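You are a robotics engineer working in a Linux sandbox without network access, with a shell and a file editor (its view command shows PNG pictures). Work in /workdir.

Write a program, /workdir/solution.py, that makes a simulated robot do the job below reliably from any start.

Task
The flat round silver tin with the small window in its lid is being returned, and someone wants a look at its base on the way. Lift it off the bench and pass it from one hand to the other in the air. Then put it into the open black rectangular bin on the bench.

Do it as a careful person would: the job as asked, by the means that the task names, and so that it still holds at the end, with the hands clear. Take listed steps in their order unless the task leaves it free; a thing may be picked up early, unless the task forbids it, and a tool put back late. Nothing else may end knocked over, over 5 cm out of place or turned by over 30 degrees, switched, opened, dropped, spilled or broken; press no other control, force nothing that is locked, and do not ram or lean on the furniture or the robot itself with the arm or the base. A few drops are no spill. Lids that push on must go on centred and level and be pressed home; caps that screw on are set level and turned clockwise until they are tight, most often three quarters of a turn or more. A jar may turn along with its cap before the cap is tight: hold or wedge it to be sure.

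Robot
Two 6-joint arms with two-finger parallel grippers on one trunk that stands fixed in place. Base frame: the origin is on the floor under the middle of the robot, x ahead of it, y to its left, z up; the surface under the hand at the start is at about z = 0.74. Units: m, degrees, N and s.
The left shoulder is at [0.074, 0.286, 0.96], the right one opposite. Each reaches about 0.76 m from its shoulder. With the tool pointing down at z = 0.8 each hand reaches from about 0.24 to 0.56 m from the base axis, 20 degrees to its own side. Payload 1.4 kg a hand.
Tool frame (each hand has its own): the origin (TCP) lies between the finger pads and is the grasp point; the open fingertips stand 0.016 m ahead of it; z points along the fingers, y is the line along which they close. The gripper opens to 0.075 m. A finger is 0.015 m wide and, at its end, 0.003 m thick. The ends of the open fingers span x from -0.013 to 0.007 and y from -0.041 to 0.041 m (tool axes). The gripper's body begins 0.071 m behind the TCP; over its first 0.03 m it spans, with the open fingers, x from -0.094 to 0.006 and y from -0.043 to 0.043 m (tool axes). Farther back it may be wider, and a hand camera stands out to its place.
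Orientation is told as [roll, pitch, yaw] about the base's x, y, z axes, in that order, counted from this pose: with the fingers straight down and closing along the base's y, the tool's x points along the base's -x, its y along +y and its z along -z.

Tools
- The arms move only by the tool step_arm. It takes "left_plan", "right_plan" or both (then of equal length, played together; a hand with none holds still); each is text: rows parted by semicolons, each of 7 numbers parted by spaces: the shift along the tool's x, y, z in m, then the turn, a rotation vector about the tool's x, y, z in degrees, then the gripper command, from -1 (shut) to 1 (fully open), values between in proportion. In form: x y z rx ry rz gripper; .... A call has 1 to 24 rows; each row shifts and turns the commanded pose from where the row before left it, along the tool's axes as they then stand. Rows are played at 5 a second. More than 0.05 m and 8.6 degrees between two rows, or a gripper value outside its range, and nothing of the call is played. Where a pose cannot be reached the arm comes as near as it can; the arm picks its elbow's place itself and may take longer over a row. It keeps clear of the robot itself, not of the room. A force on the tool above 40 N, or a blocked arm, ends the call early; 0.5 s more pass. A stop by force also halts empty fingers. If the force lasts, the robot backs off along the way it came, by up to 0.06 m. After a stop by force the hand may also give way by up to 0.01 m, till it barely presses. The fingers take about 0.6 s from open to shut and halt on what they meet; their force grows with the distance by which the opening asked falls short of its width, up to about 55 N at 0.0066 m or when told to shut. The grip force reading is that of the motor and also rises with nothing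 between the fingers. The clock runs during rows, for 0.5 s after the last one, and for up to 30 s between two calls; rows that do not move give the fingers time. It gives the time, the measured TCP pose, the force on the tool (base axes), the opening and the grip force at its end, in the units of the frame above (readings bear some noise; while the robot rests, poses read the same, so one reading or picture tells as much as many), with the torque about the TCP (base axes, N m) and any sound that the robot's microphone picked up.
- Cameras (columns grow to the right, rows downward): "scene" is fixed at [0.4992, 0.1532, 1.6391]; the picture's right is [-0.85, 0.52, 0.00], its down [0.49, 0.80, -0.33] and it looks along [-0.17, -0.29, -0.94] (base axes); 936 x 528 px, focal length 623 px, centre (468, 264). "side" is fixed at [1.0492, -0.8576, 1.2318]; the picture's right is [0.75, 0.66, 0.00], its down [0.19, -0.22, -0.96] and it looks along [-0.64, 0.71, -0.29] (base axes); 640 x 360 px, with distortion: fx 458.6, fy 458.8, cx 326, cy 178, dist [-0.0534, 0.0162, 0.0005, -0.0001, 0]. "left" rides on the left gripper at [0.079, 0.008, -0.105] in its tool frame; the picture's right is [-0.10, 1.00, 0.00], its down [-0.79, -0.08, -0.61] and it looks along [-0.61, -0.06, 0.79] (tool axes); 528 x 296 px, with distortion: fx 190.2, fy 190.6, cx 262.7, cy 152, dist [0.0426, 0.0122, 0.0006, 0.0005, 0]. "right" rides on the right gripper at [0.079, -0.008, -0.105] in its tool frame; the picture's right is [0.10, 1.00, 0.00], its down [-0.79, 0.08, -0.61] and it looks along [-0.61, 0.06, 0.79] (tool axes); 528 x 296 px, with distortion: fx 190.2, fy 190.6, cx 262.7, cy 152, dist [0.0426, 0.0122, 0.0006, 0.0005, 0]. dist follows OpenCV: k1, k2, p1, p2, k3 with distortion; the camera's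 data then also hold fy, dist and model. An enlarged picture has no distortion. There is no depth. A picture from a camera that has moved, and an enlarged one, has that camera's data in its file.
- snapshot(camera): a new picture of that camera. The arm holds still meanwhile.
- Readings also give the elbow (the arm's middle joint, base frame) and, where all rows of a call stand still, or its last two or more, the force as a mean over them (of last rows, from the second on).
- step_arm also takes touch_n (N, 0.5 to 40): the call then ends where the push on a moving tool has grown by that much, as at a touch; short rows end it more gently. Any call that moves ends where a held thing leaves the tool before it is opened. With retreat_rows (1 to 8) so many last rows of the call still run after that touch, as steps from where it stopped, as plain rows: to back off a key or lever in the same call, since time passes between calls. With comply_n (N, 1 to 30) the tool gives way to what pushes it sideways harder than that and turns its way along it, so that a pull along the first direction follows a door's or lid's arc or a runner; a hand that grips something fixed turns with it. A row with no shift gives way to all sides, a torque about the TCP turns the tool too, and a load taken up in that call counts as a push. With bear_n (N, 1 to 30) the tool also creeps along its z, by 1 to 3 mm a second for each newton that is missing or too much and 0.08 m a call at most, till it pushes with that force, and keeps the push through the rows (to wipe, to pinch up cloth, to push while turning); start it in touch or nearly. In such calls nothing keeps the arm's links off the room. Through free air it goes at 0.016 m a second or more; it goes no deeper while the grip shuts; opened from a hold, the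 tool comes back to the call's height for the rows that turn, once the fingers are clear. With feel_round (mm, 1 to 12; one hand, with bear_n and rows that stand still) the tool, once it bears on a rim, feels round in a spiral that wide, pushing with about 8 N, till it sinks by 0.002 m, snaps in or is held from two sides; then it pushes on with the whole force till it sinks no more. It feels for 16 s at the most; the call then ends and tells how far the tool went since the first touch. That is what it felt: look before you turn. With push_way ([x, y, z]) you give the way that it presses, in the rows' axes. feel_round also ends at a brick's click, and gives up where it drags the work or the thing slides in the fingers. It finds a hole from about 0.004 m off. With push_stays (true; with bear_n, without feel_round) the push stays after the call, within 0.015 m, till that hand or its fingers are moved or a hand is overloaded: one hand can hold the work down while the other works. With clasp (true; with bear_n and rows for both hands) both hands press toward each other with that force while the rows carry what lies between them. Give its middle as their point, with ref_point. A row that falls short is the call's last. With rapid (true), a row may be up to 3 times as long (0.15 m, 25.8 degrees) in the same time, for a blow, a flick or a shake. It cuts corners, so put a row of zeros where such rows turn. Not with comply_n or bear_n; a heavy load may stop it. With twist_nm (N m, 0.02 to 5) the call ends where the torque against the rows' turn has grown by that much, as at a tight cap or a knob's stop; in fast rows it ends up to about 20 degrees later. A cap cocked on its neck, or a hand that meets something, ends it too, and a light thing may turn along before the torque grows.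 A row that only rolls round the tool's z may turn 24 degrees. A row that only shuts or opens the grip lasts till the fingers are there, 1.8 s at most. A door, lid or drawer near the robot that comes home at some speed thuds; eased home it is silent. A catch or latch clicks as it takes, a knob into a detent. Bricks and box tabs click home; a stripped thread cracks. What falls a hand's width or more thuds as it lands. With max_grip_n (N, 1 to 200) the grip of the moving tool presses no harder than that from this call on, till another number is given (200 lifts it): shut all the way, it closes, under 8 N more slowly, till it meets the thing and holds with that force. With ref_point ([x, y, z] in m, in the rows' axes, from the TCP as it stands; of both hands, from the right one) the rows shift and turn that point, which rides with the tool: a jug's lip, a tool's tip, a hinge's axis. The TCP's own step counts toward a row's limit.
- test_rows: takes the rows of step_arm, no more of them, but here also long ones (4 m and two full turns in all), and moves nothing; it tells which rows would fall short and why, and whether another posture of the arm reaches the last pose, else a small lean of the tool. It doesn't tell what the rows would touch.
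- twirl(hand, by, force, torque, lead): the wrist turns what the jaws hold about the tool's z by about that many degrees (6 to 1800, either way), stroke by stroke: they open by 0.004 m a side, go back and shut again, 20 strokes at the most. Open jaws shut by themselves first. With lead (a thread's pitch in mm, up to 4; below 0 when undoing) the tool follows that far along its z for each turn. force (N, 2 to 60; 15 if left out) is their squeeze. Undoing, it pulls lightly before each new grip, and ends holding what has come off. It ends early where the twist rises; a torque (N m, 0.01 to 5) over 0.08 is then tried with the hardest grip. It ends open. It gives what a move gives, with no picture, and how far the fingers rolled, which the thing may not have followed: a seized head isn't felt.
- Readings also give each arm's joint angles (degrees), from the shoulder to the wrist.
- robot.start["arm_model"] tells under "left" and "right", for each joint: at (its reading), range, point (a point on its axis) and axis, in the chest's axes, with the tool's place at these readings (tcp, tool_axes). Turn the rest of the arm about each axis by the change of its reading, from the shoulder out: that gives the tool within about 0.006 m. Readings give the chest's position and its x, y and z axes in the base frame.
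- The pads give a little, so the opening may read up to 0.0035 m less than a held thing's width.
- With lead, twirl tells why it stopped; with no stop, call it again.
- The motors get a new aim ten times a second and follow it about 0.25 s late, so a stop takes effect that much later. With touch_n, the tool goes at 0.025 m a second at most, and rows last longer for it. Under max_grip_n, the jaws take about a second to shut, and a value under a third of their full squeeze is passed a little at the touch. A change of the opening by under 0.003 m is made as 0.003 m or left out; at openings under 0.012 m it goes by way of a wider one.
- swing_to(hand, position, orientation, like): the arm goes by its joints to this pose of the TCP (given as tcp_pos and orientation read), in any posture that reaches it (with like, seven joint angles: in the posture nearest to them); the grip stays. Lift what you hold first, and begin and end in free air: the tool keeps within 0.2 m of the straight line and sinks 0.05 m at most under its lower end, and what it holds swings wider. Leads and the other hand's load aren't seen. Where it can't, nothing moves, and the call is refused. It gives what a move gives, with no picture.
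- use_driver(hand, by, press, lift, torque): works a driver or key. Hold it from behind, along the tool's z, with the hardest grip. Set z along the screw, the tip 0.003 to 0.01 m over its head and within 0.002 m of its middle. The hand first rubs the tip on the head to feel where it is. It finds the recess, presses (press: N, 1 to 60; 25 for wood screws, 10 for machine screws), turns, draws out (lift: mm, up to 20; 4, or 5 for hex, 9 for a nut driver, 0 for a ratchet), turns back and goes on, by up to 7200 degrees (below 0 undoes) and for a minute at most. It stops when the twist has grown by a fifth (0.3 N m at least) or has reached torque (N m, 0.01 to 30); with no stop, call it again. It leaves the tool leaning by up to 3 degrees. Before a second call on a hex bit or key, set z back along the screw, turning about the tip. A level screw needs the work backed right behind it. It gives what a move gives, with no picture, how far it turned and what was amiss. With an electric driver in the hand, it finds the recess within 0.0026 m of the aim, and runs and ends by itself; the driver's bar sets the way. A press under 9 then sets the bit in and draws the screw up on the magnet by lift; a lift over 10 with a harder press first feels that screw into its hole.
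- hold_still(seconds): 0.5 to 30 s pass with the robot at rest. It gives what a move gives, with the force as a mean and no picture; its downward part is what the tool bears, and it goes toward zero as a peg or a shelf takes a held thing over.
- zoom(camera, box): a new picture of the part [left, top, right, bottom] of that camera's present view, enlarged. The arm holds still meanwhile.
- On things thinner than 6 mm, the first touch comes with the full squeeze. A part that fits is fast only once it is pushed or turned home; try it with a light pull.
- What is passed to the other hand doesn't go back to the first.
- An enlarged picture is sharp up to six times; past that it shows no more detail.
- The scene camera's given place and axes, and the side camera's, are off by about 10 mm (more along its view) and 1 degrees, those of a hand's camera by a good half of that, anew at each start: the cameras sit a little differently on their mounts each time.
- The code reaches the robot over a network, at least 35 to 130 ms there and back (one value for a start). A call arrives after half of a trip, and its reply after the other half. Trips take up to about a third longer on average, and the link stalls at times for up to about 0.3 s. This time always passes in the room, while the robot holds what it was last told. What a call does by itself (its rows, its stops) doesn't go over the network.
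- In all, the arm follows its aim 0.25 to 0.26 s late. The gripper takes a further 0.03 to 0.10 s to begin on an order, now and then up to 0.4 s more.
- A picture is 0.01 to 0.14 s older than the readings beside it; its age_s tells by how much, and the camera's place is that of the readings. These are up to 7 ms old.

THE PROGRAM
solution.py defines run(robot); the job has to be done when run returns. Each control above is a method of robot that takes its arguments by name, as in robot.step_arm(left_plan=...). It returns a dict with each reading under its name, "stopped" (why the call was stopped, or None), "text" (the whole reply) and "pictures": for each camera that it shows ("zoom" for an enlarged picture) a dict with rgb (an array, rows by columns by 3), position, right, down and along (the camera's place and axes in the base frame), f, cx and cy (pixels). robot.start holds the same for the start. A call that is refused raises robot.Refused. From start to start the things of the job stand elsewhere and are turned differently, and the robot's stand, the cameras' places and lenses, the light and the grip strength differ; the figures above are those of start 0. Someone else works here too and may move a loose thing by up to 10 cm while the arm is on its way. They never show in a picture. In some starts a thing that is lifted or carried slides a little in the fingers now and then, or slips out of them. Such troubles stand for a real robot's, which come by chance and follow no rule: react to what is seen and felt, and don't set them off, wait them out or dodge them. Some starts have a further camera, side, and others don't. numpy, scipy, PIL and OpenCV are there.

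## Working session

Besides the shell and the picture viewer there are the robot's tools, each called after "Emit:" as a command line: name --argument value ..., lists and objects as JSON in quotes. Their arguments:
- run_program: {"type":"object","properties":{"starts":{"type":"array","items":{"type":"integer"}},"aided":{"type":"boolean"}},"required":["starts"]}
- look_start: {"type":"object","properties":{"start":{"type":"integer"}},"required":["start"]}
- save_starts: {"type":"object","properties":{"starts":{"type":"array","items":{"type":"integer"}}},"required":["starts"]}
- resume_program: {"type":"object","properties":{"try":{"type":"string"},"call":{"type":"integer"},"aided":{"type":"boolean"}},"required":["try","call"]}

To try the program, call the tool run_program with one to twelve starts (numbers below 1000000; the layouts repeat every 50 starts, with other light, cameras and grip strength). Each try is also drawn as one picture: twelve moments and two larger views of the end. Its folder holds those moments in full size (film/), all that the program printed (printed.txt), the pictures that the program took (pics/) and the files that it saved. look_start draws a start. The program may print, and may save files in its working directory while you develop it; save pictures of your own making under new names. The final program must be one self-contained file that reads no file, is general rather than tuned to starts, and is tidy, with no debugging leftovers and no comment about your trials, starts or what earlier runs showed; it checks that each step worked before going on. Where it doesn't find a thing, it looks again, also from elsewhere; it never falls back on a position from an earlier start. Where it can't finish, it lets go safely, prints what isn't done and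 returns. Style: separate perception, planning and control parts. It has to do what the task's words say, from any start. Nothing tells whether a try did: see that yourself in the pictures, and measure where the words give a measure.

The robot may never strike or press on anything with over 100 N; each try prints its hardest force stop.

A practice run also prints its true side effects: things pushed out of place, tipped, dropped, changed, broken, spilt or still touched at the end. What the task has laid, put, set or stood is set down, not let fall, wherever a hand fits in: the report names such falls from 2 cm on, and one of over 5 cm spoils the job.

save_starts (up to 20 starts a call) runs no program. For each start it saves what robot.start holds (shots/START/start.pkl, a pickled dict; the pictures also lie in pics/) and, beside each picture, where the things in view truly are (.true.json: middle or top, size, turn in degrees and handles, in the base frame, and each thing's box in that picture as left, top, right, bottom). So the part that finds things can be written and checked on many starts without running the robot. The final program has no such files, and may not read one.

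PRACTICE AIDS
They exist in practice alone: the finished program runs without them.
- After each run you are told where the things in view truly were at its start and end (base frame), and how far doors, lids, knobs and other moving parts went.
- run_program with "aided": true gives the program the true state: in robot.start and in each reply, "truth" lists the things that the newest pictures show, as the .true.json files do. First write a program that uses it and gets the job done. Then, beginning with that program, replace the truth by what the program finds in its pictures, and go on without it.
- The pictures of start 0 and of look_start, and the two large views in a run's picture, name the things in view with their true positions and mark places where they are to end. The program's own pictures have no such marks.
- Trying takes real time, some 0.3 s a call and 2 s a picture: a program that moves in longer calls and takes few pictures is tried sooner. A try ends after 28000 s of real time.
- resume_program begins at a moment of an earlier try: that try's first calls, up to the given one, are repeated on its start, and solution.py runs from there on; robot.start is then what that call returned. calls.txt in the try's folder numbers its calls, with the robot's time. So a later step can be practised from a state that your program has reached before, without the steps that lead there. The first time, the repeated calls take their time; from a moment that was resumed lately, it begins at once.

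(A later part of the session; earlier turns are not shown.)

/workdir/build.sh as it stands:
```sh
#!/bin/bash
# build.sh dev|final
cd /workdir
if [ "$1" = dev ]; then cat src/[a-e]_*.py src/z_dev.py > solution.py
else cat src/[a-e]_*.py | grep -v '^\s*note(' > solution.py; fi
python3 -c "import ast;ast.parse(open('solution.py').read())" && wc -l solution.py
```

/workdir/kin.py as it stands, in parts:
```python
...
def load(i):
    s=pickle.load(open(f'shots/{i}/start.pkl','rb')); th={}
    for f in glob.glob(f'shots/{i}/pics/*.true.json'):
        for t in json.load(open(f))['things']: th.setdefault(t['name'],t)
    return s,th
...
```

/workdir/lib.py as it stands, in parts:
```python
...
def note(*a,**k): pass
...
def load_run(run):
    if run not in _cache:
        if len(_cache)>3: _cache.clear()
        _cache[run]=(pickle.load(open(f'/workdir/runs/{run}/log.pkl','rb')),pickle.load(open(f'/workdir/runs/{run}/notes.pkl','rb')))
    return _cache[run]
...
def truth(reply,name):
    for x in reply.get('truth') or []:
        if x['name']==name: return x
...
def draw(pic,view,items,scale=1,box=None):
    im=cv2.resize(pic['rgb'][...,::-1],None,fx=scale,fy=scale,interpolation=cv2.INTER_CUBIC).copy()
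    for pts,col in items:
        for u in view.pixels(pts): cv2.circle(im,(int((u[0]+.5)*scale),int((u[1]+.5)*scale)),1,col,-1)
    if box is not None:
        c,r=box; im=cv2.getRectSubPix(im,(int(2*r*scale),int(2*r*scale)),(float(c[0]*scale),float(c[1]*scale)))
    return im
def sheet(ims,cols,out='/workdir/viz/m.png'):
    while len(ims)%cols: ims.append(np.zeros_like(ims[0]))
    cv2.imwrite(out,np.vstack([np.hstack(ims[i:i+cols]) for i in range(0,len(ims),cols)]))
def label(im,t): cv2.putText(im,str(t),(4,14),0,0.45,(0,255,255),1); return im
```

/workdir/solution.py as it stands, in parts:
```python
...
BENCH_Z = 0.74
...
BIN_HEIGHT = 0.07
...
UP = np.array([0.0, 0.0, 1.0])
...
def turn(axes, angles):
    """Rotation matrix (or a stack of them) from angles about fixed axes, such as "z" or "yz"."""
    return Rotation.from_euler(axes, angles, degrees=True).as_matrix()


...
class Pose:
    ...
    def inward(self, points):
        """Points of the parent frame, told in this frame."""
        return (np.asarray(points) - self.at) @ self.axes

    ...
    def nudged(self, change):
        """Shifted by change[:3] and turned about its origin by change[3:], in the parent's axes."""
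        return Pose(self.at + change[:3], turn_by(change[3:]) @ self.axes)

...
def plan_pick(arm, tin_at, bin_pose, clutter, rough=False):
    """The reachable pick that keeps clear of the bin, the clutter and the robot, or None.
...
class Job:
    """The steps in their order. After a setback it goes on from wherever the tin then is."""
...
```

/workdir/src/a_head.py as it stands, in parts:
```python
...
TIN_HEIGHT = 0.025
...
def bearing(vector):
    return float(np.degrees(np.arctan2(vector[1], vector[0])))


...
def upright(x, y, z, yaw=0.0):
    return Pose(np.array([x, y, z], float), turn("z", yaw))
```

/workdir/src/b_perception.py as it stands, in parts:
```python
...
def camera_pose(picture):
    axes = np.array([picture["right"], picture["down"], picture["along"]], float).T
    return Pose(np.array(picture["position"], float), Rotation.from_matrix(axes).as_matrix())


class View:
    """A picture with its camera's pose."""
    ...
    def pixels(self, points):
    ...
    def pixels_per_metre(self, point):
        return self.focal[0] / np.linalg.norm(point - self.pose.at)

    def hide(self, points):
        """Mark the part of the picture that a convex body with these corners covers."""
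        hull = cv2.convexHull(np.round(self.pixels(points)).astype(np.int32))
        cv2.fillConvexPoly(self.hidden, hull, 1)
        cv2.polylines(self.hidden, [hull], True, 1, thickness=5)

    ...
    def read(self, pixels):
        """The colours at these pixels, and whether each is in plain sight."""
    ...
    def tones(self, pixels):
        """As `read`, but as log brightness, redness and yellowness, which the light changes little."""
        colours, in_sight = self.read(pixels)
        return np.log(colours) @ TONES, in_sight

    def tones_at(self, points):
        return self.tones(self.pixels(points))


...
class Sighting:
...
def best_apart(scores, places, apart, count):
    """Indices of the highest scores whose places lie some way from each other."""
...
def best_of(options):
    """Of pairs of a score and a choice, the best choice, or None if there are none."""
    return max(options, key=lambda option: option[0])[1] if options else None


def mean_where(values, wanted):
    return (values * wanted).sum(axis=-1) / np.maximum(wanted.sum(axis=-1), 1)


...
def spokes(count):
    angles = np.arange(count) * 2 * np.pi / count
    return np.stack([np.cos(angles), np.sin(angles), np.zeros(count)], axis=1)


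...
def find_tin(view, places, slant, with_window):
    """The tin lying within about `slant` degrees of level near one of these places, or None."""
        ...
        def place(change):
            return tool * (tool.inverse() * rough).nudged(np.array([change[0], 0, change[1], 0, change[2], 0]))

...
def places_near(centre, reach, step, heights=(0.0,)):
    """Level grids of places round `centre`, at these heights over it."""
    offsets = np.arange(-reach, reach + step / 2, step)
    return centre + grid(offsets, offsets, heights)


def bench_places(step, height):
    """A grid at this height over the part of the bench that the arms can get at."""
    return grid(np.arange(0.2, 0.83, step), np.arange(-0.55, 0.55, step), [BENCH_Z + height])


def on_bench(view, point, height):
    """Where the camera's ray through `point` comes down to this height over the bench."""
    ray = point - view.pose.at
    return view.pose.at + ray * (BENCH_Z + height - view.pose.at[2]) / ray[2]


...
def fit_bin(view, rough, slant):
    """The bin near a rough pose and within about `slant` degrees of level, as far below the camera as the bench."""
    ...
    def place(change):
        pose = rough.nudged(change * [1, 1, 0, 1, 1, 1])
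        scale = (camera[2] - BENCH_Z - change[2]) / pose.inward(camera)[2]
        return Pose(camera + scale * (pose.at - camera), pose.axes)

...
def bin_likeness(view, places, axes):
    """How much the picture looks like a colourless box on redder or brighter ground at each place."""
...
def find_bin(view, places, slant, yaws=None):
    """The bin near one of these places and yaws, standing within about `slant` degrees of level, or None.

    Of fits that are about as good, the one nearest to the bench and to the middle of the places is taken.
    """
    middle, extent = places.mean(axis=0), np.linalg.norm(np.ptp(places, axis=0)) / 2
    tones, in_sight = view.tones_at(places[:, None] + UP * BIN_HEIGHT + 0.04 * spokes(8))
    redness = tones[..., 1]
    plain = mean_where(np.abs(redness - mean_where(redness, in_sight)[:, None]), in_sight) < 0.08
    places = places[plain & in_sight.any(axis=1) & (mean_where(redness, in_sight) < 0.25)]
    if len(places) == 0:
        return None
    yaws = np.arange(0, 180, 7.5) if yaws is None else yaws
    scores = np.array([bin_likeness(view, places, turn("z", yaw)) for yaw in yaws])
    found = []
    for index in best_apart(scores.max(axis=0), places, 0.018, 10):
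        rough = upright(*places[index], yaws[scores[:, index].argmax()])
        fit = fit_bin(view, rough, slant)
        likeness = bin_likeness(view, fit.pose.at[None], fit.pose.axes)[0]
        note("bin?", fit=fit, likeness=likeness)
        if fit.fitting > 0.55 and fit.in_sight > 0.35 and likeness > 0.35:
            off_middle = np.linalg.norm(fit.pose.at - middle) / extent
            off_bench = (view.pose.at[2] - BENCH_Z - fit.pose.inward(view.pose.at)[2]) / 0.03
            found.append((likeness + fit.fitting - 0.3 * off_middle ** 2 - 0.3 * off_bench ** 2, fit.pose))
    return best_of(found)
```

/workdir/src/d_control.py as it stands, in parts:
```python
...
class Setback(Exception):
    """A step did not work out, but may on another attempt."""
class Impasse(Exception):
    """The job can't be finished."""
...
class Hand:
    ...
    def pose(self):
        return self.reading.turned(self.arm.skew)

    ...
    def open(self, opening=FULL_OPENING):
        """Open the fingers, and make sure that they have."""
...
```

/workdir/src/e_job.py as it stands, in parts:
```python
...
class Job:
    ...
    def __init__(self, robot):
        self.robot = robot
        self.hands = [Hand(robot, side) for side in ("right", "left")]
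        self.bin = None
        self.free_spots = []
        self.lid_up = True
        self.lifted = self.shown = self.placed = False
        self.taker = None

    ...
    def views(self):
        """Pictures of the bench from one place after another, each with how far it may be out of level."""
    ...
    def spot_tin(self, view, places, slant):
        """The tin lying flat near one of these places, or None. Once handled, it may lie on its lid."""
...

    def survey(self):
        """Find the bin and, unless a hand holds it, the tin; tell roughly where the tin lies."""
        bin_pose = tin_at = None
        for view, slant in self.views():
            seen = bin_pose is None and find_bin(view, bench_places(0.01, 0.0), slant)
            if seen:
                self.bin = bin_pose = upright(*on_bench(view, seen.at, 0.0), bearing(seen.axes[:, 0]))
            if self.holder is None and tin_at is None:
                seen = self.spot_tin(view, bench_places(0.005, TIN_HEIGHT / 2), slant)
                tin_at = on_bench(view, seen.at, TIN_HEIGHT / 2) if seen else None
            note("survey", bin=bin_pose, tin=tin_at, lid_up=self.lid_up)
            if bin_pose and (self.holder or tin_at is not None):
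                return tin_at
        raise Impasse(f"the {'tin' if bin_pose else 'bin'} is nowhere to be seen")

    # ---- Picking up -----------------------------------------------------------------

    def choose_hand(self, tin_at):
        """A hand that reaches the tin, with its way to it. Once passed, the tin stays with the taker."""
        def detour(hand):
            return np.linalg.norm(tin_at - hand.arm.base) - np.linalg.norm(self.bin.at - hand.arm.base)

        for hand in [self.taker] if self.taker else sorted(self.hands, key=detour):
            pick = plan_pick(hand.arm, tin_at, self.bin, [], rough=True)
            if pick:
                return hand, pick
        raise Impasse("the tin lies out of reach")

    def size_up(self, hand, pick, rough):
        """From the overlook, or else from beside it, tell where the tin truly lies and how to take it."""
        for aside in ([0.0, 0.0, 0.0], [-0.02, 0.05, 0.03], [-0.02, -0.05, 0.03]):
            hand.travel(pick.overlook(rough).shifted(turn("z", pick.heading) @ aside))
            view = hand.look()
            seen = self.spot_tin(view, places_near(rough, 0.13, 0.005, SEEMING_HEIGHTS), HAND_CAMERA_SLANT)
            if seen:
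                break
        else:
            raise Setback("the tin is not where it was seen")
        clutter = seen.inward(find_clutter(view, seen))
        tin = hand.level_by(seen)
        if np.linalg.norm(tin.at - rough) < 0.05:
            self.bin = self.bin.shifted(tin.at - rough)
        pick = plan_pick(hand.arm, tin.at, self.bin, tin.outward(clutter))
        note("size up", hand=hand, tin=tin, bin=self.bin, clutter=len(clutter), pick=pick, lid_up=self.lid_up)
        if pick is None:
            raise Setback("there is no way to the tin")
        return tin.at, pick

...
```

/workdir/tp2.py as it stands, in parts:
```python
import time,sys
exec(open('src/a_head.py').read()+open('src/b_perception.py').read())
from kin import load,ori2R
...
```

```bash
cd /workdir && cat > t40.py <<'E'
import lib
from lib import *
np.set_printoptions(precision=0)
N=[]
lib.note=lambda w,**k: N.append((w,k))
ims=[]
import os
for run in sorted(os.listdir('runs')):
    if not run.startswith(tuple(sys.argv[1:])): continue
    log,notes=load_run(run)
    for k,(name,kw,rep) in enumerate(log):
        if name!='snapshot' or kw['camera'] not in ('scene','side'): continue
        t=truth(rep,'desiccant tin')
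        if not t or t['tilt']<20: continue
        pic=list(rep['pictures'].values())[0]; v=View(pic,camera_pose(pic)); N.clear(); c=np.array(t['centre'])
        if any(np.allclose(c,x) for x in globals().setdefault('seen'+kw['camera'],[])): continue
        globals()['seen'+kw['camera']].append(c)
        f=find_tin(v,places_near(c,0.05,0.005),1.0,False)
        print(run,k,kw['camera'],t['tilt'],f and (f.at-c)*1e3,' '.join('%s%.2f/%.2f'%((x['fit'].pose.at-c)[:2]*1e3,x['fit'].fitting,x['likeness']) for w,x in N[:3]))
        ims.append(label(draw(pic,v,[],2.5,(v.pixels(c[None])[0],60)),run+kw['camera']))
sheet(ims,4)
E
python3 t40.py 012 013
```

```text
012_start37 66 scene 180 [-14.  12.   0.] [-14.  12.]1.00/0.91
013_start38 25 scene 180 [ -9.  25. -13.] [-9. 25.]1.00/0.99 [18. 10.]0.17/-0.06
013_start40 24 scene 180 None 
013_start40 25 side 180 None [ 13. -34.]0.69/0.22 [  5. -20.]0.69/0.23 [-47. -51.]0.27/0.14
013_start41 25 scene 90 None [37. 41.]0.27/0.17 [51. 18.]0.25/0.02 [ 15. -34.]0.40/-0.17
013_start41 26 side 90 None [ -2. -13.]0.50/0.28 [37. -8.]0.40/0.02 [-46. -28.]0.21/0.08
013_start42 39 scene 90 None [  1. -22.]0.31/-0.01
013_start42 40 side 90 None [-17.  42.]0.46/0.23 [-41.  51.]0.38/-0.11 [-21.  29.]0.27/0.15
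```

View /workdir/viz/m.png

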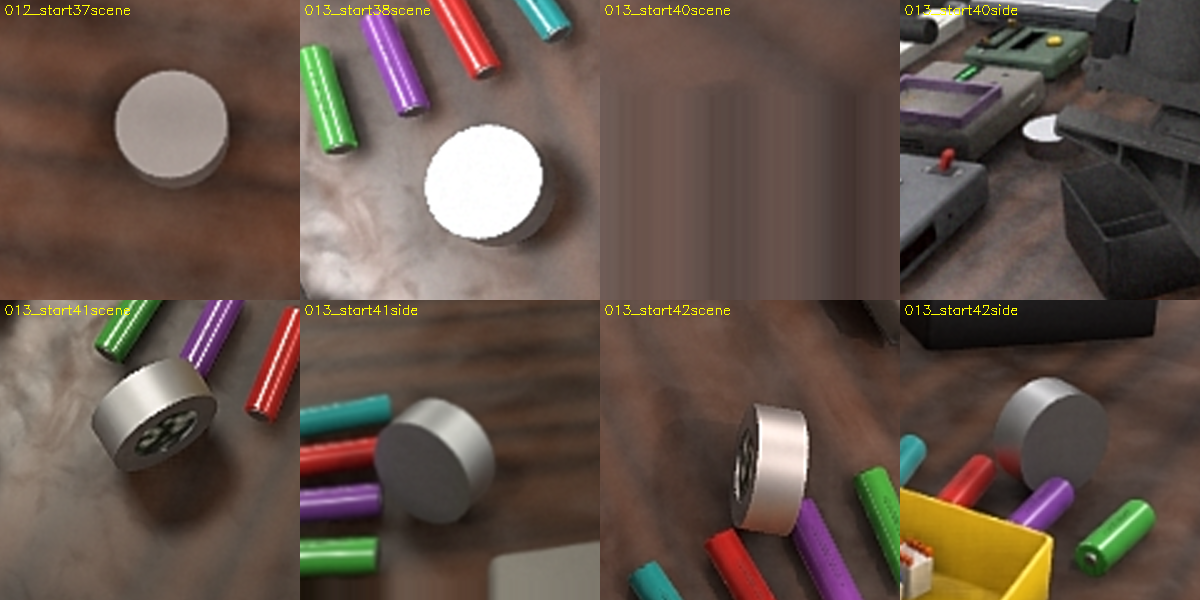

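```bash
cd /workdir && python3 - <<'E'
s=open('src/e_job.py').read()
s=s.replace('''        self.free_spots = []
''','''        self.free_spots = []
        self.dead_ends = []
''',1)
a=s.index("    def survey("); b=s.index("    # ---- Picking up")
s=s[:a]+'''    def survey(self):
        """Find the bin and, unless a hand holds it, the tin; tell roughly where the tin lies."""
        places = bench_places(0.005, TIN_HEIGHT / 2)
        for dead_end in self.dead_ends:
            places = places[np.linalg.norm(places - dead_end, axis=1) > 0.06]
        bin_pose = tin_at = None
        for view, slant in self.views():
            seen = bin_pose is None and find_bin(view, view.near(bench_places(0.01, 0.0)), slant)
            if seen:
                self.bin = bin_pose = upright(*on_bench(view, seen.at, 0.0), bearing(seen.axes[:, 0]))
            if self.holder is None and tin_at is None:
                seen = self.spot_tin(view, view.near(places), slant)
                tin_at = on_bench(view, seen.at, TIN_HEIGHT / 2) if seen else None
            note("survey", bin=bin_pose, tin=tin_at, lid_up=self.lid_up)
            if bin_pose and (self.holder or tin_at is not None):
                return tin_at
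        raise Impasse("no tin is to be seen lying within reach" if bin_pose else "the bin is nowhere to be seen")

    def dead_end(self, place, why):
        """A setback after which the tin is no longer sought at this place."""
        self.dead_ends.append(place)
        return Setback(why)

'''+s[b:]
s=s.replace('''raise Impasse("the tin lies out of reach")''','''raise self.dead_end(tin_at, "what looks like the tin lies out of reach")''')
s=s.replace('''raise Setback("the tin is not where it was seen")''','''raise self.dead_end(rough, "the tin is not where it was seen")''')
open('src/e_job.py','w').write(s)
s=open('src/b_perception.py').read()
s=s.replace('''    def hide(self, points):''','''    def near(self, places):
        """Those of these places that are near enough for the things of the job to be told from others."""
        return places[self.focal[0] / np.linalg.norm(places - self.pose.at, axis=1) > 350]

    def hide(self, points):''')
s=s.replace('''    middle, extent = places.mean(axis=0), np.linalg.norm(np.ptp(places, axis=0)) / 2
''','''    middle, extent = places.mean(axis=0), np.linalg.norm(np.ptp(places, axis=0)) / 2
''')
open('src/b_perception.py','w').write(s)
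E
python3 - <<'E'
import sys; sys.path.insert(0,'/workdir')
from lib import *
R={'scene':[], 'side':[]}
for i in range(50):
    s,th=load(i)
    for cam in R:
        if cam in s['pictures']:
            v=View(s['pictures'][cam],camera_pose(s['pictures'][cam])); R[cam].append([v.pixels_per_metre(np.array(th[n]['centre'])) for n in ('desiccant tin','returns bin')])
for cam in R: print(cam,len(R[cam]),np.min(R[cam],0),np.max(R[cam],0))
E
```

```text
scene 50 [480.6 493.6] [814.2 866.4]
side 50 [341.1 342.4] [631.4 700.7]
```

```bash
cd /workdir && python3 - <<'E'
s=open('src/b_perception.py').read()
s=s.replace("axis=1) > 350]","axis=1) > 330]")
a=s.index("    middle, extent = places.mean(axis=0)")
s=s[:a]+'''    tones, in_sight = view.tones_at(places[:, None] + UP * BIN_HEIGHT + 0.04 * spokes(8))
    redness = tones[..., 1]
    plain = mean_where(np.abs(redness - mean_where(redness, in_sight)[:, None]), in_sight) < 0.08
    likely = places[plain & in_sight.any(axis=1) & (mean_where(redness, in_sight) < 0.25)]
    if len(likely) == 0:
        return None
    middle, extent = places.mean(axis=0), np.linalg.norm(np.ptp(places, axis=0)) / 2
    yaws = np.arange(0, 180, 7.5) if yaws is None else yaws
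    scores = np.array([bin_likeness(view, likely, turn("z", yaw)) for yaw in yaws])
    found = []
    for index in best_apart(scores.max(axis=0), likely, 0.018, 10):
        fit = fit_bin(view, upright(*likely[index], yaws[scores[:, index].argmax()]), slant)
        likeness = bin_likeness(view, fit.pose.at[None], fit.pose.axes)[0]
        note("bin?", fit=fit, likeness=likeness)
        if fit.fitting > 0.55 and fit.in_sight > 0.35 and likeness > 0.35:
            off_middle = np.linalg.norm(fit.pose.at - middle) / extent
            off_bench = (view.pose.at[2] - BENCH_Z - fit.pose.inward(view.pose.at)[2]) / 0.03
            found.append((likeness + fit.fitting - 0.3 * off_middle ** 2 - 0.3 * off_bench ** 2, fit.pose))
    return best_of(found)
'''
open('src/b_perception.py','w').write(s)
E
cat > fault_blind.py <<'E'

_init=Job.__init__
def __init__(self, robot):
    _init(self, robot); robot.start["pictures"].pop("scene"); robot.start["pictures"].pop("side", None)
Job.__init__=__init__
E
./build.sh dev && cat fault_blind.py >> solution.py
```

```text
1446 solution.py
```

Emit:
run_program --starts '[44,46,48,10,36]' --aided true

```text
start 44: the program ran to its end; ended at 79 s after 58 calls; force stops 0; side effects: none; picture: runs/014_start44/film.png
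truly, at the start (base frame, m): desiccant tin middle [0.411, -0.166, 0.752], turned -93.0 degrees; returns bin middle [0.489, 0.055, 0.775], turned 65.0 degrees; lithium cell middle [0.568, -0.32, 0.749], turned -83.0 degrees; white test lead middle [0.551, 0.374, 0.743]
truly, at the end (base frame, m): desiccant tin middle [0.54, 0.013, 0.756], turned 38.0 degrees; returns bin middle [0.489, 0.055, 0.775], turned 65.0 degrees; white test lead middle [0.551, 0.374, 0.743]; lithium cell middle [0.568, -0.32, 0.749], turned -83.0 degrees; keystone jack middle [0.566, -0.42, 0.755], turned -98.0 degrees; keystone jack middle [0.567, -0.451, 0.755], turned -107.0 degrees; keystone jack middle [0.571, -0.487, 0.755], turned -114.0 degrees; lithium cell middle [0.612, -0.32, 0.749], turned -88.0 degrees; keystone jack middle [0.618, -0.422, 0.755], turned -108.0 degrees; green test lead middle [0.621, 0.374, 0.743]; keystone jack middle [0.616, -0.455, 0.755], turned -97.0 degrees; jacks bin middle [0.615, -0.46, 0.762], turned -90.0 degrees; lithium cell middle [0.656, -0.32, 0.749], turned -93.0 degrees; keystone jack middle [0.62, -0.491, 0.755], turned -65.0 degrees; lithium cell middle [0.7, -0.32, 0.749], turned -98.0 degrees
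truly, parts that move: insert press power switch turns from -24 (shut) to 24 (open) degrees: -24 at the start, -24 to -24 on the way, -24 at the end; insert press handle slides from 0 (shut) to 62 (open) mm: -0 at the start, -0 to -0 on the way, -0 at the end
Done: the tin was passed from hand to hand and lies in the bin.

start 46: the program ran to its end; ended at 101 s after 75 calls; force stops 0; side effects: none; picture: runs/014_start46/film.png
truly, at the start (base frame, m): desiccant tin middle [0.647, -0.185, 0.752], turned 34.0 degrees; returns bin middle [0.53, 0.035, 0.775], turned 167.0 degrees; lithium cell middle [0.568, -0.37, 0.749], turned -83.0 degrees; lithium cell middle [0.612, -0.37, 0.749], turned -88.0 degrees; keystone jack middle [0.566, -0.47, 0.755], turned -98.0 degrees; lithium cell middle [0.656, -0.37, 0.749], turned -93.0 degrees; keystone jack middle [0.567, -0.501, 0.755], turned -107.0 degrees
truly, at the end (base frame, m): desiccant tin middle [0.503, -0.004, 0.756], turned 76.0 degrees; returns bin middle [0.53, 0.035, 0.775], turned 167.0 degrees; white test lead middle [0.551, 0.324, 0.743]; lithium cell middle [0.568, -0.37, 0.749], turned -83.0 degrees; white lead second plug middle [0.532, 0.473, 0.746], turned 0.0 degrees; white lead first plug middle [0.572, 0.448, 0.746], turned 0.0 degrees; keystone jack middle [0.566, -0.47, 0.755], turned -98.0 degrees; lithium cell middle [0.612, -0.37, 0.749], turned -88.0 degrees; keystone jack middle [0.567, -0.501, 0.755], turned -107.0 degrees; green test lead middle [0.621, 0.324, 0.743]; green lead second plug middle [0.602, 0.473, 0.746], turned 0.0 degrees; keystone jack middle [0.571, -0.537, 0.755], turned -114.0 degrees; keystone jack middle [0.618, -0.472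, 0.755], turned -108.0 degrees; lithium cell middle [0.656, -0.37, 0.749], turned -93.0 degrees; keystone jack middle [0.616, -0.505, 0.755], turned -97.0 degrees; green lead first plug middle [0.642, 0.448, 0.746], turned 0.0 degrees
truly, parts that move: insert press power switch turns from -24 (shut) to 24 (open) degrees: -24 at the start, -24 to -24 on the way, -24 at the end; cell tester test button slides from 0 (shut) to 3 (open) mm: -0 at the start, -0 to -0 on the way, -0 at the end; insert press handle slides from 0 (shut) to 62 (open) mm: -0 at the start, -0 to -0 on the way, -0 at the end
Setback: the tin has moved.
Done: the tin was passed from hand to hand and lies in the bin.

start 48: the program ran to its end; ended at 119 s after 98 calls; force stops 0; side effects: none; picture: runs/014_start48/film.png
truly, at the start (base frame, m): desiccant tin middle [0.605, -0.137, 0.752], turned 38.0 degrees; returns bin middle [0.526, 0.124, 0.775], turned 87.0 degrees; keystone jack middle [0.566, -0.47, 0.755], turned -98.0 degrees; keystone jack middle [0.567, -0.501, 0.755], turned -107.0 degrees; keystone jack middle [0.571, -0.537, 0.755], turned -114.0 degrees; white test lead middle [0.551, 0.324, 0.743]; lithium cell middle [0.568, -0.37, 0.749], turned -83.0 degrees; keystone jack middle [0.616, -0.504, 0.755], turned -97.0 degrees; keystone jack middle [0.618, -0.472, 0.755], turned -108.0 degrees; jacks bin middle [0.615, -0.51, 0.762], turned -90.0 degrees; keystone jack middle [0.62, -0.541, 0.755], turned -65.0 degrees; lithium cell middle [0.612, -0.37, 0.749], turned -88.0 degrees
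truly, at the end (base frame, m): desiccant tin middle [0.47, 0.105, 0.756], turned 87.0 degrees; returns bin middle [0.526, 0.124, 0.775], turned 87.0 degrees; white test lead middle [0.551, 0.324, 0.743]; lithium cell middle [0.568, -0.37, 0.749], turned -83.0 degrees; white lead second plug middle [0.532, 0.473, 0.746], turned 0.0 degrees; white lead first plug middle [0.572, 0.448, 0.746], turned 0.0 degrees; keystone jack middle [0.566, -0.47, 0.755], turned -98.0 degrees; lithium cell middle [0.612, -0.37, 0.749], turned -88.0 degrees; keystone jack middle [0.567, -0.501, 0.755], turned -107.0 degrees; green test lead middle [0.621, 0.324, 0.743]; green lead second plug middle [0.602, 0.473, 0.746], turned 0.0 degrees; keystone jack middle [0.571, -0.537, 0.755], turned -114.0 degrees; keystone jack middle [0.618, -0.472, 0.755], turned -108.0 degrees; lithium cell middle [0.656, -0.37, 0.749], turned -93.0 degrees; keystone jack middle [0.616, -0.504, 0.755], turned -97.0 degrees; green lead first plug middle [0.642, 0.448, 0.746], turned 0.0 degrees
truly, parts that move: insert press power switch turns from -24 (shut) to 24 (open) degrees: -24 at the start, -24 to -24 on the way, -24 at the end; insert press handle slides from 0 (shut) to 62 (open) mm: -0 at the start, -0 to -0 on the way, -0 at the end; cell tester test button slides from 0 (shut) to 3 (open) mm: -0 at the start, -0 to -0 on the way, -0 at the end
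Setback: the tin has moved.
Setback: the tin slipped out of the right hand.
Done: the tin was passed from hand to hand and lies in the bin.

start 10: the program ran to its end; ended at 80 s after 59 calls; force stops 0; side effects: none; picture: runs/014_start10/film.png
truly, at the start (base frame, m): desiccant tin middle [0.714, -0.109, 0.752], turned -99.0 degrees; returns bin middle [0.489, 0.084, 0.775], turned -61.0 degrees; keystone jack middle [0.617, -0.451, 0.755], turned -107.0 degrees; keystone jack middle [0.616, -0.42, 0.755], turned -98.0 degrees; keystone jack middle [0.621, -0.488, 0.755], turned -114.0 degrees
truly, at the end (base frame, m): desiccant tin middle [0.452, 0.043, 0.756], turned -39.0 degrees; returns bin middle [0.489, 0.084, 0.775], turned -61.0 degrees; white test lead middle [0.601, 0.374, 0.743]; lithium cell middle [0.618, -0.32, 0.749], turned -83.0 degrees; keystone jack middle [0.616, -0.42, 0.755], turned -98.0 degrees; keystone jack middle [0.617, -0.451, 0.755], turned -107.0 degrees; white lead second plug middle [0.582, 0.523, 0.746], turned 0.0 degrees; keystone jack middle [0.621, -0.488, 0.755], turned -114.0 degrees; lithium cell middle [0.662, -0.32, 0.749], turned -88.0 degrees; white lead first plug middle [0.622, 0.498, 0.746], turned 0.0 degrees; keystone jack middle [0.668, -0.422, 0.755], turned -108.0 degrees; green test lead middle [0.671, 0.374, 0.743]; keystone jack middle [0.666, -0.455, 0.755], turned -97.0 degrees; jacks bin middle [0.665, -0.46, 0.762], turned -90.0 degrees; keystone jack middle [0.67, -0.491, 0.755], turned -65.0 degrees; lithium cell middle [0.706, -0.32, 0.749], turned -93.0 degrees
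truly, parts that move: insert press power switch turns from -24 (shut) to 24 (open) degrees: -24 at the start, -24 to -24 on the way, -24 at the end; insert press handle slides from 0 (shut) to 62 (open) mm: -0 at the start, -0 to -0 on the way, -0 at the end; cell tester test button slides from 0 (shut) to 3 (open) mm: -0 at the start, -0 to -0 on the way, -0 at the end
Done: the tin was passed from hand to hand and lies in the bin.

start 36: the program ran to its end; ended at 79 s after 63 calls; force stops 0; side effects: none; picture: runs/014_start36/film.png
truly, at the start (base frame, m): desiccant tin middle [0.59, -0.141, 0.752], turned -161.0 degrees; returns bin middle [0.64, 0.039, 0.775], turned 4.0 degrees; keystone jack middle [0.616, -0.47, 0.755], turned -98.0 degrees; keystone jack middle [0.617, -0.501, 0.755], turned -107.0 degrees
truly, at the end (base frame, m): desiccant tin middle [0.621, -0.009, 0.756], turned -111.0 degrees; returns bin middle [0.64, 0.039, 0.775], turned 4.0 degrees; white test lead middle [0.601, 0.324, 0.743]; white lead second plug middle [0.582, 0.473, 0.746], turned 0.0 degrees; lithium cell middle [0.618, -0.37, 0.749], turned -83.0 degrees; white lead first plug middle [0.622, 0.448, 0.746], turned 0.0 degrees; keystone jack middle [0.616, -0.47, 0.755], turned -98.0 degrees; lithium cell middle [0.662, -0.37, 0.749], turned -88.0 degrees; green test lead middle [0.671, 0.324, 0.743]; green lead second plug middle [0.652, 0.473, 0.746], turned 0.0 degrees; keystone jack middle [0.621, -0.538, 0.755], turned -114.0 degrees; green lead first plug middle [0.692, 0.448, 0.746], turned 0.0 degrees; jacks bin middle [0.665, -0.51, 0.762], turned -90.0 degrees; lithium cell middle [0.706, -0.37, 0.749], turned -93.0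 degrees
truly, parts that move: insert press power switch turns from -24 (shut) to 24 (open) degrees: -24 at the start, -24 to -24 on the way, -24 at the end; insert press handle slides from 0 (shut) to 62 (open) mm: -0 at the start, -0 to -0 on the way, -0 at the end; cable tester test button slides from 0 (shut) to 3 (open) mm: -0 at the start, -0 to -0 on the way, -0 at the end; label printer print button slides from 0 (shut) to 3 (open) mm: -0 at the start, -0 to -0 on the way, -0 at the end
Done: the tin was passed from hand to hand and lies in the bin.
```

```bash
cd /workdir && cat > fault_left.py <<'E'

_choose=Job.choose_hand
def choose_hand(self, tin_at):
    left=self.hands[1]
    pick = None if self.taker else plan_pick(left.arm, tin_at, self.bin, [], rough=True)
    return (left, pick) if pick else _choose(self, tin_at)
Job.choose_hand=choose_hand
_pass=Job.pass_over
def pass_over(self):
    _pass(self)
    a=(self.bin.at[0]*7000)%6.28
    self.bin=self.bin.nudged(np.array([0.07*np.cos(a),0.07*np.sin(a),0,0,0,15]))
Job.pass_over=pass_over
E
./build.sh dev && cat fault_left.py >> solution.py
```

```text
1446 solution.py
```

Emit:
run_program --starts '[47,49,25,9]' --aided true

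```text
start 47: the program ran to its end; ended at 193 s after 134 calls; force stops 0; side effects: bin returns was pushed out of place; picture: runs/015_start47/film.png
truly, at the start (base frame, m): desiccant tin middle [0.551, -0.087, 0.752], turned -65.0 degrees; returns bin middle [0.411, 0.136, 0.775], turned -60.0 degrees; lithium cell middle [0.518, -0.32, 0.749], turned -83.0 degrees; white test lead middle [0.501, 0.374, 0.743]; lithium cell middle [0.562, -0.32, 0.749], turned -88.0 degrees; keystone jack middle [0.516, -0.42, 0.755], turned -98.0 degrees; lithium cell middle [0.606, -0.32, 0.749], turned -93.0 degrees; green test lead middle [0.571, 0.374, 0.743]; keystone jack middle [0.517, -0.451, 0.755], turned -107.0 degrees
truly, at the end (base frame, m): desiccant tin middle [0.421, -0.427, 0.752], turned -116.0 degrees; returns bin middle [0.439, 0.09, 0.775], turned -71.0 degrees; white test lead middle [0.501, 0.374, 0.743]; lithium cell middle [0.518, -0.32, 0.749], turned -83.0 degrees; keystone jack middle [0.516, -0.42, 0.755], turned -98.0 degrees; keystone jack middle [0.517, -0.451, 0.755], turned -107.0 degrees; lithium cell middle [0.562, -0.32, 0.749], turned -88.0 degrees; keystone jack middle [0.521, -0.487, 0.755], turned -114.0 degrees; white lead second plug middle [0.482, 0.523, 0.746], turned 0.0 degrees; keystone jack middle [0.568, -0.422, 0.755], turned -108.0 degrees; green test lead middle [0.571, 0.374, 0.743]; white lead first plug middle [0.522, 0.498, 0.746], turned 0.0 degrees; keystone jack middle [0.566, -0.455, 0.755], turned -97.0 degrees; jacks bin middle [0.565, -0.46, 0.762], turned -90.0 degrees; lithium cell middle [0.606, -0.32, 0.749], turned -93.0 degrees; keystone jack middle [0.57, -0.491, 0.755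], turned -65.0 degrees
truly, parts that move: insert press power switch turns from -24 (shut) to 24 (open) degrees: -24 at the start, -24 to -24 on the way, -24 at the end; insert press handle slides from 0 (shut) to 62 (open) mm: -0 at the start, -0 to -0 on the way, -0 at the end; cell tester test button slides from 0 (shut) to 3 (open) mm: -0 at the start, -0 to -0 on the way, -0 at the end; cable tester power switch turns from -24 (shut) to 24 (open) degrees: -24 at the start, -24 to -24 on the way, -24 at the end; cable tester test button slides from 0 (shut) to 3 (open) mm: -0 at the start, -0 to -0 on the way, -0 at the end; label printer print button slides from 0 (shut) to 3 (open) mm: -0 at the start, -0 to -0 on the way, -0 at the end
Setback: the bin was not where it had been seen.
Setback: the bin was not where it had been seen.
Setback: the bin was not where it had been seen.
Setback: the bin was not where it had been seen.
Setback: the bin was not where it had been seen.
Setback: the right hand can't get to where it is needed.
Setback: the right hand can't get to where it is needed.
Setback: the tin slipped out of the right hand.
Can't go on: no tin is to be seen lying within reach.
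Not done: putting it in the bin

start 49: the program ran to its end; ended at 99 s after 72 calls; force stops 0; side effects: none; picture: runs/015_start49/film.png
truly, at the start (base frame, m): desiccant tin middle [0.515, -0.142, 0.752], turned -150.0 degrees; returns bin middle [0.469, 0.102, 0.775], turned 144.0 degrees; keystone jack middle [0.571, -0.437, 0.755], turned -114.0 degrees; keystone jack middle [0.567, -0.401, 0.755], turned -107.0 degrees; keystone jack middle [0.566, -0.37, 0.755], turned -98.0 degrees; keystone jack middle [0.62, -0.441, 0.755], turned -65.0 degrees; jacks bin middle [0.615, -0.41, 0.762], turned -90.0 degrees; keystone jack middle [0.616, -0.405, 0.755], turned -97.0 degrees; dead cells bin middle [0.615, -0.555, 0.762], turned -90.0 degrees; white test lead middle [0.551, 0.424, 0.743]; keystone jack middle [0.618, -0.372, 0.755], turned -108.0 degrees; lithium cell middle [0.568, -0.27, 0.749], turned -83.0 degrees
truly, at the end (base frame, m): desiccant tin middle [0.496, 0.136, 0.756], turned 139.0 degrees; returns bin middle [0.469, 0.102, 0.775], turned 145.0 degrees; keystone jack middle [0.566, -0.37, 0.755], turned -98.0 degrees; white test lead middle [0.551, 0.424, 0.743]; keystone jack middle [0.567, -0.401, 0.755], turned -107.0 degrees; lithium cell middle [0.568, -0.27, 0.749], turned -83.0 degrees; keystone jack middle [0.571, -0.437, 0.755], turned -114.0 degrees; keystone jack middle [0.618, -0.372, 0.755], turned -108.0 degrees; lithium cell middle [0.612, -0.27, 0.749], turned -88.0 degrees; keystone jack middle [0.616, -0.405, 0.755], turned -97.0 degrees; jacks bin middle [0.615, -0.41, 0.762], turned -90.0 degrees; green test lead middle [0.621, 0.424, 0.743]; keystone jack middle [0.62, -0.441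, 0.755], turned -65.0 degrees; white lead second plug middle [0.532, 0.573, 0.746], turned 0.0 degrees; white lead first plug middle [0.572, 0.548, 0.746], turned 0.0 degrees; lithium cell middle [0.656, -0.27, 0.749], turned -93.0 degrees
truly, parts that move: insert press power switch turns from -24 (shut) to 24 (open) degrees: -24 at the start, -24 to -24 on the way, -24 at the end; insert press handle slides from 0 (shut) to 62 (open) mm: -0 at the start, -0 to -0 on the way, -0 at the end
Setback: the tin has moved.
Done: the tin was passed from hand to hand and lies in the bin.

start 25: the program ran to its end; ended at 87 s after 64 calls; force stops 0; side effects: none; picture: runs/015_start25/film.png
truly, at the start (base frame, m): desiccant tin middle [0.519, -0.004, 0.752], turned 32.0 degrees; returns bin middle [0.545, 0.188, 0.775], turned -174.0 degrees; white test lead middle [0.501, 0.424, 0.743]; lithium cell middle [0.518, -0.27, 0.749], turned -83.0 degrees; green test lead middle [0.571, 0.424, 0.743]; lithium cell middle [0.562, -0.27, 0.749], turned -88.0 degrees; white lead first plug middle [0.522, 0.548, 0.746], turned 0.0 degrees; white lead second plug middle [0.482, 0.573, 0.746], turned 0.0 degrees; insert press handle middle [0.753, 0.14, 0.957], slid to -0.0 (shut 0.0, open 0.062)
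truly, at the end (base frame, m): desiccant tin middle [0.55, 0.234, 0.756], turned -127.0 degrees; returns bin middle [0.526, 0.179, 0.775], turned -175.0 degrees; keystone jack middle [0.516, -0.37, 0.755], turned -98.0 degrees; keystone jack middle [0.517, -0.401, 0.755], turned -107.0 degrees; white test lead middle [0.501, 0.424, 0.743]; lithium cell middle [0.518, -0.27, 0.749], turned -83.0 degrees; keystone jack middle [0.521, -0.437, 0.755], turned -114.0 degrees; keystone jack middle [0.568, -0.372, 0.755], turned -108.0 degrees; lithium cell middle [0.562, -0.27, 0.749], turned -88.0 degrees; keystone jack middle [0.566, -0.404, 0.755], turned -97.0 degrees; jacks bin middle [0.565, -0.41, 0.762], turned -90.0 degrees; keystone jack middle [0.57, -0.441, 0.755], turned -65.0 degrees; green test lead middle [0.571, 0.424, 0.743]; lithium cell middle [0.606, -0.27, 0.749], turned -93.0 degrees; white lead second plug middle [0.482, 0.573, 0.746], turned 0.0 degrees; white lead first plug middle [0.522, 0.548, 0.746], turned 0.0 degrees
truly, parts that move: insert press handle slides from 0 (shut) to 62 (open) mm: -0 at the start, -0 to -0 on the way, -0 at the end; insert press power switch turns from -24 (shut) to 24 (open) degrees: -24 at the start, -24 to -24 on the way, -24 at the end; cable tester test button slides from 0 (shut) to 3 (open) mm: -0 at the start, -0 to -0 on the way, -0 at the end; label printer print button slides from 0 (shut) to 3 (open) mm: -0 at the start, -0 to -0 on the way, -0 at the end; label printer power switch turns from -24 (shut) to 24 (open) degrees: -24 at the start, -24 to -24 on the way, -24 at the end
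Done: the tin was passed from hand to hand and lies in the bin.

start 9: the program ran to its end; ended at 159 s after 119 calls; force stops 0; side effects: none; picture: runs/015_start9/film.png
truly, at the start (base frame, m): desiccant tin middle [0.601, 0.017, 0.752], turned 25.0 degrees; returns bin middle [0.416, 0.194, 0.775], turned 86.0 degrees; white test lead middle [0.551, 0.424, 0.743]; green test lead middle [0.621, 0.424, 0.743]; lithium cell middle [0.568, -0.27, 0.749], turned -83.0 degrees
truly, at the end (base frame, m): desiccant tin middle [0.405, 0.224, 0.756], turned -45.0 degrees; returns bin middle [0.417, 0.207, 0.775], turned 84.0 degrees; keystone jack middle [0.566, -0.37, 0.755], turned -98.0 degrees; keystone jack middle [0.567, -0.401, 0.755], turned -107.0 degrees; lithium cell middle [0.568, -0.27, 0.749], turned -83.0 degrees; white test lead middle [0.551, 0.424, 0.743]; keystone jack middle [0.571, -0.437, 0.755], turned -114.0 degrees; keystone jack middle [0.618, -0.372, 0.755], turned -108.0 degrees; lithium cell middle [0.612, -0.27, 0.749], turned -88.0 degrees; keystone jack middle [0.616, -0.405, 0.755], turned -97.0 degrees; jacks bin middle [0.615, -0.41, 0.762], turned -90.0 degrees; keystone jack middle [0.62, -0.441, 0.755], turned -65.0 degrees; green test lead middle [0.621, 0.424, 0.743]; white lead second plug middle [0.532, 0.573, 0.746], turned 0.0 degrees; lithium cell middle [0.656, -0.27, 0.749], turned -93.0 degrees; white lead first plug middle [0.572, 0.548, 0.746], turned 0.0 degrees
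truly, parts that move: insert press power switch turns from -24 (shut) to 24 (open) degrees: -24 at the start, -24 to -24 on the way, -24 at the end; insert press handle slides from 0 (shut) to 62 (open) mm: -0 at the start, -0 to -0 on the way, -0 at the end
Setback: the right hand can't get to where it is needed.
Setback: the right hand can't get to where it is needed.
Setback: the right hand can't get to where it is needed.
Setback: the right hand can't get to where it is needed.
Done: the tin was passed from hand to hand and lies in the bin.
```

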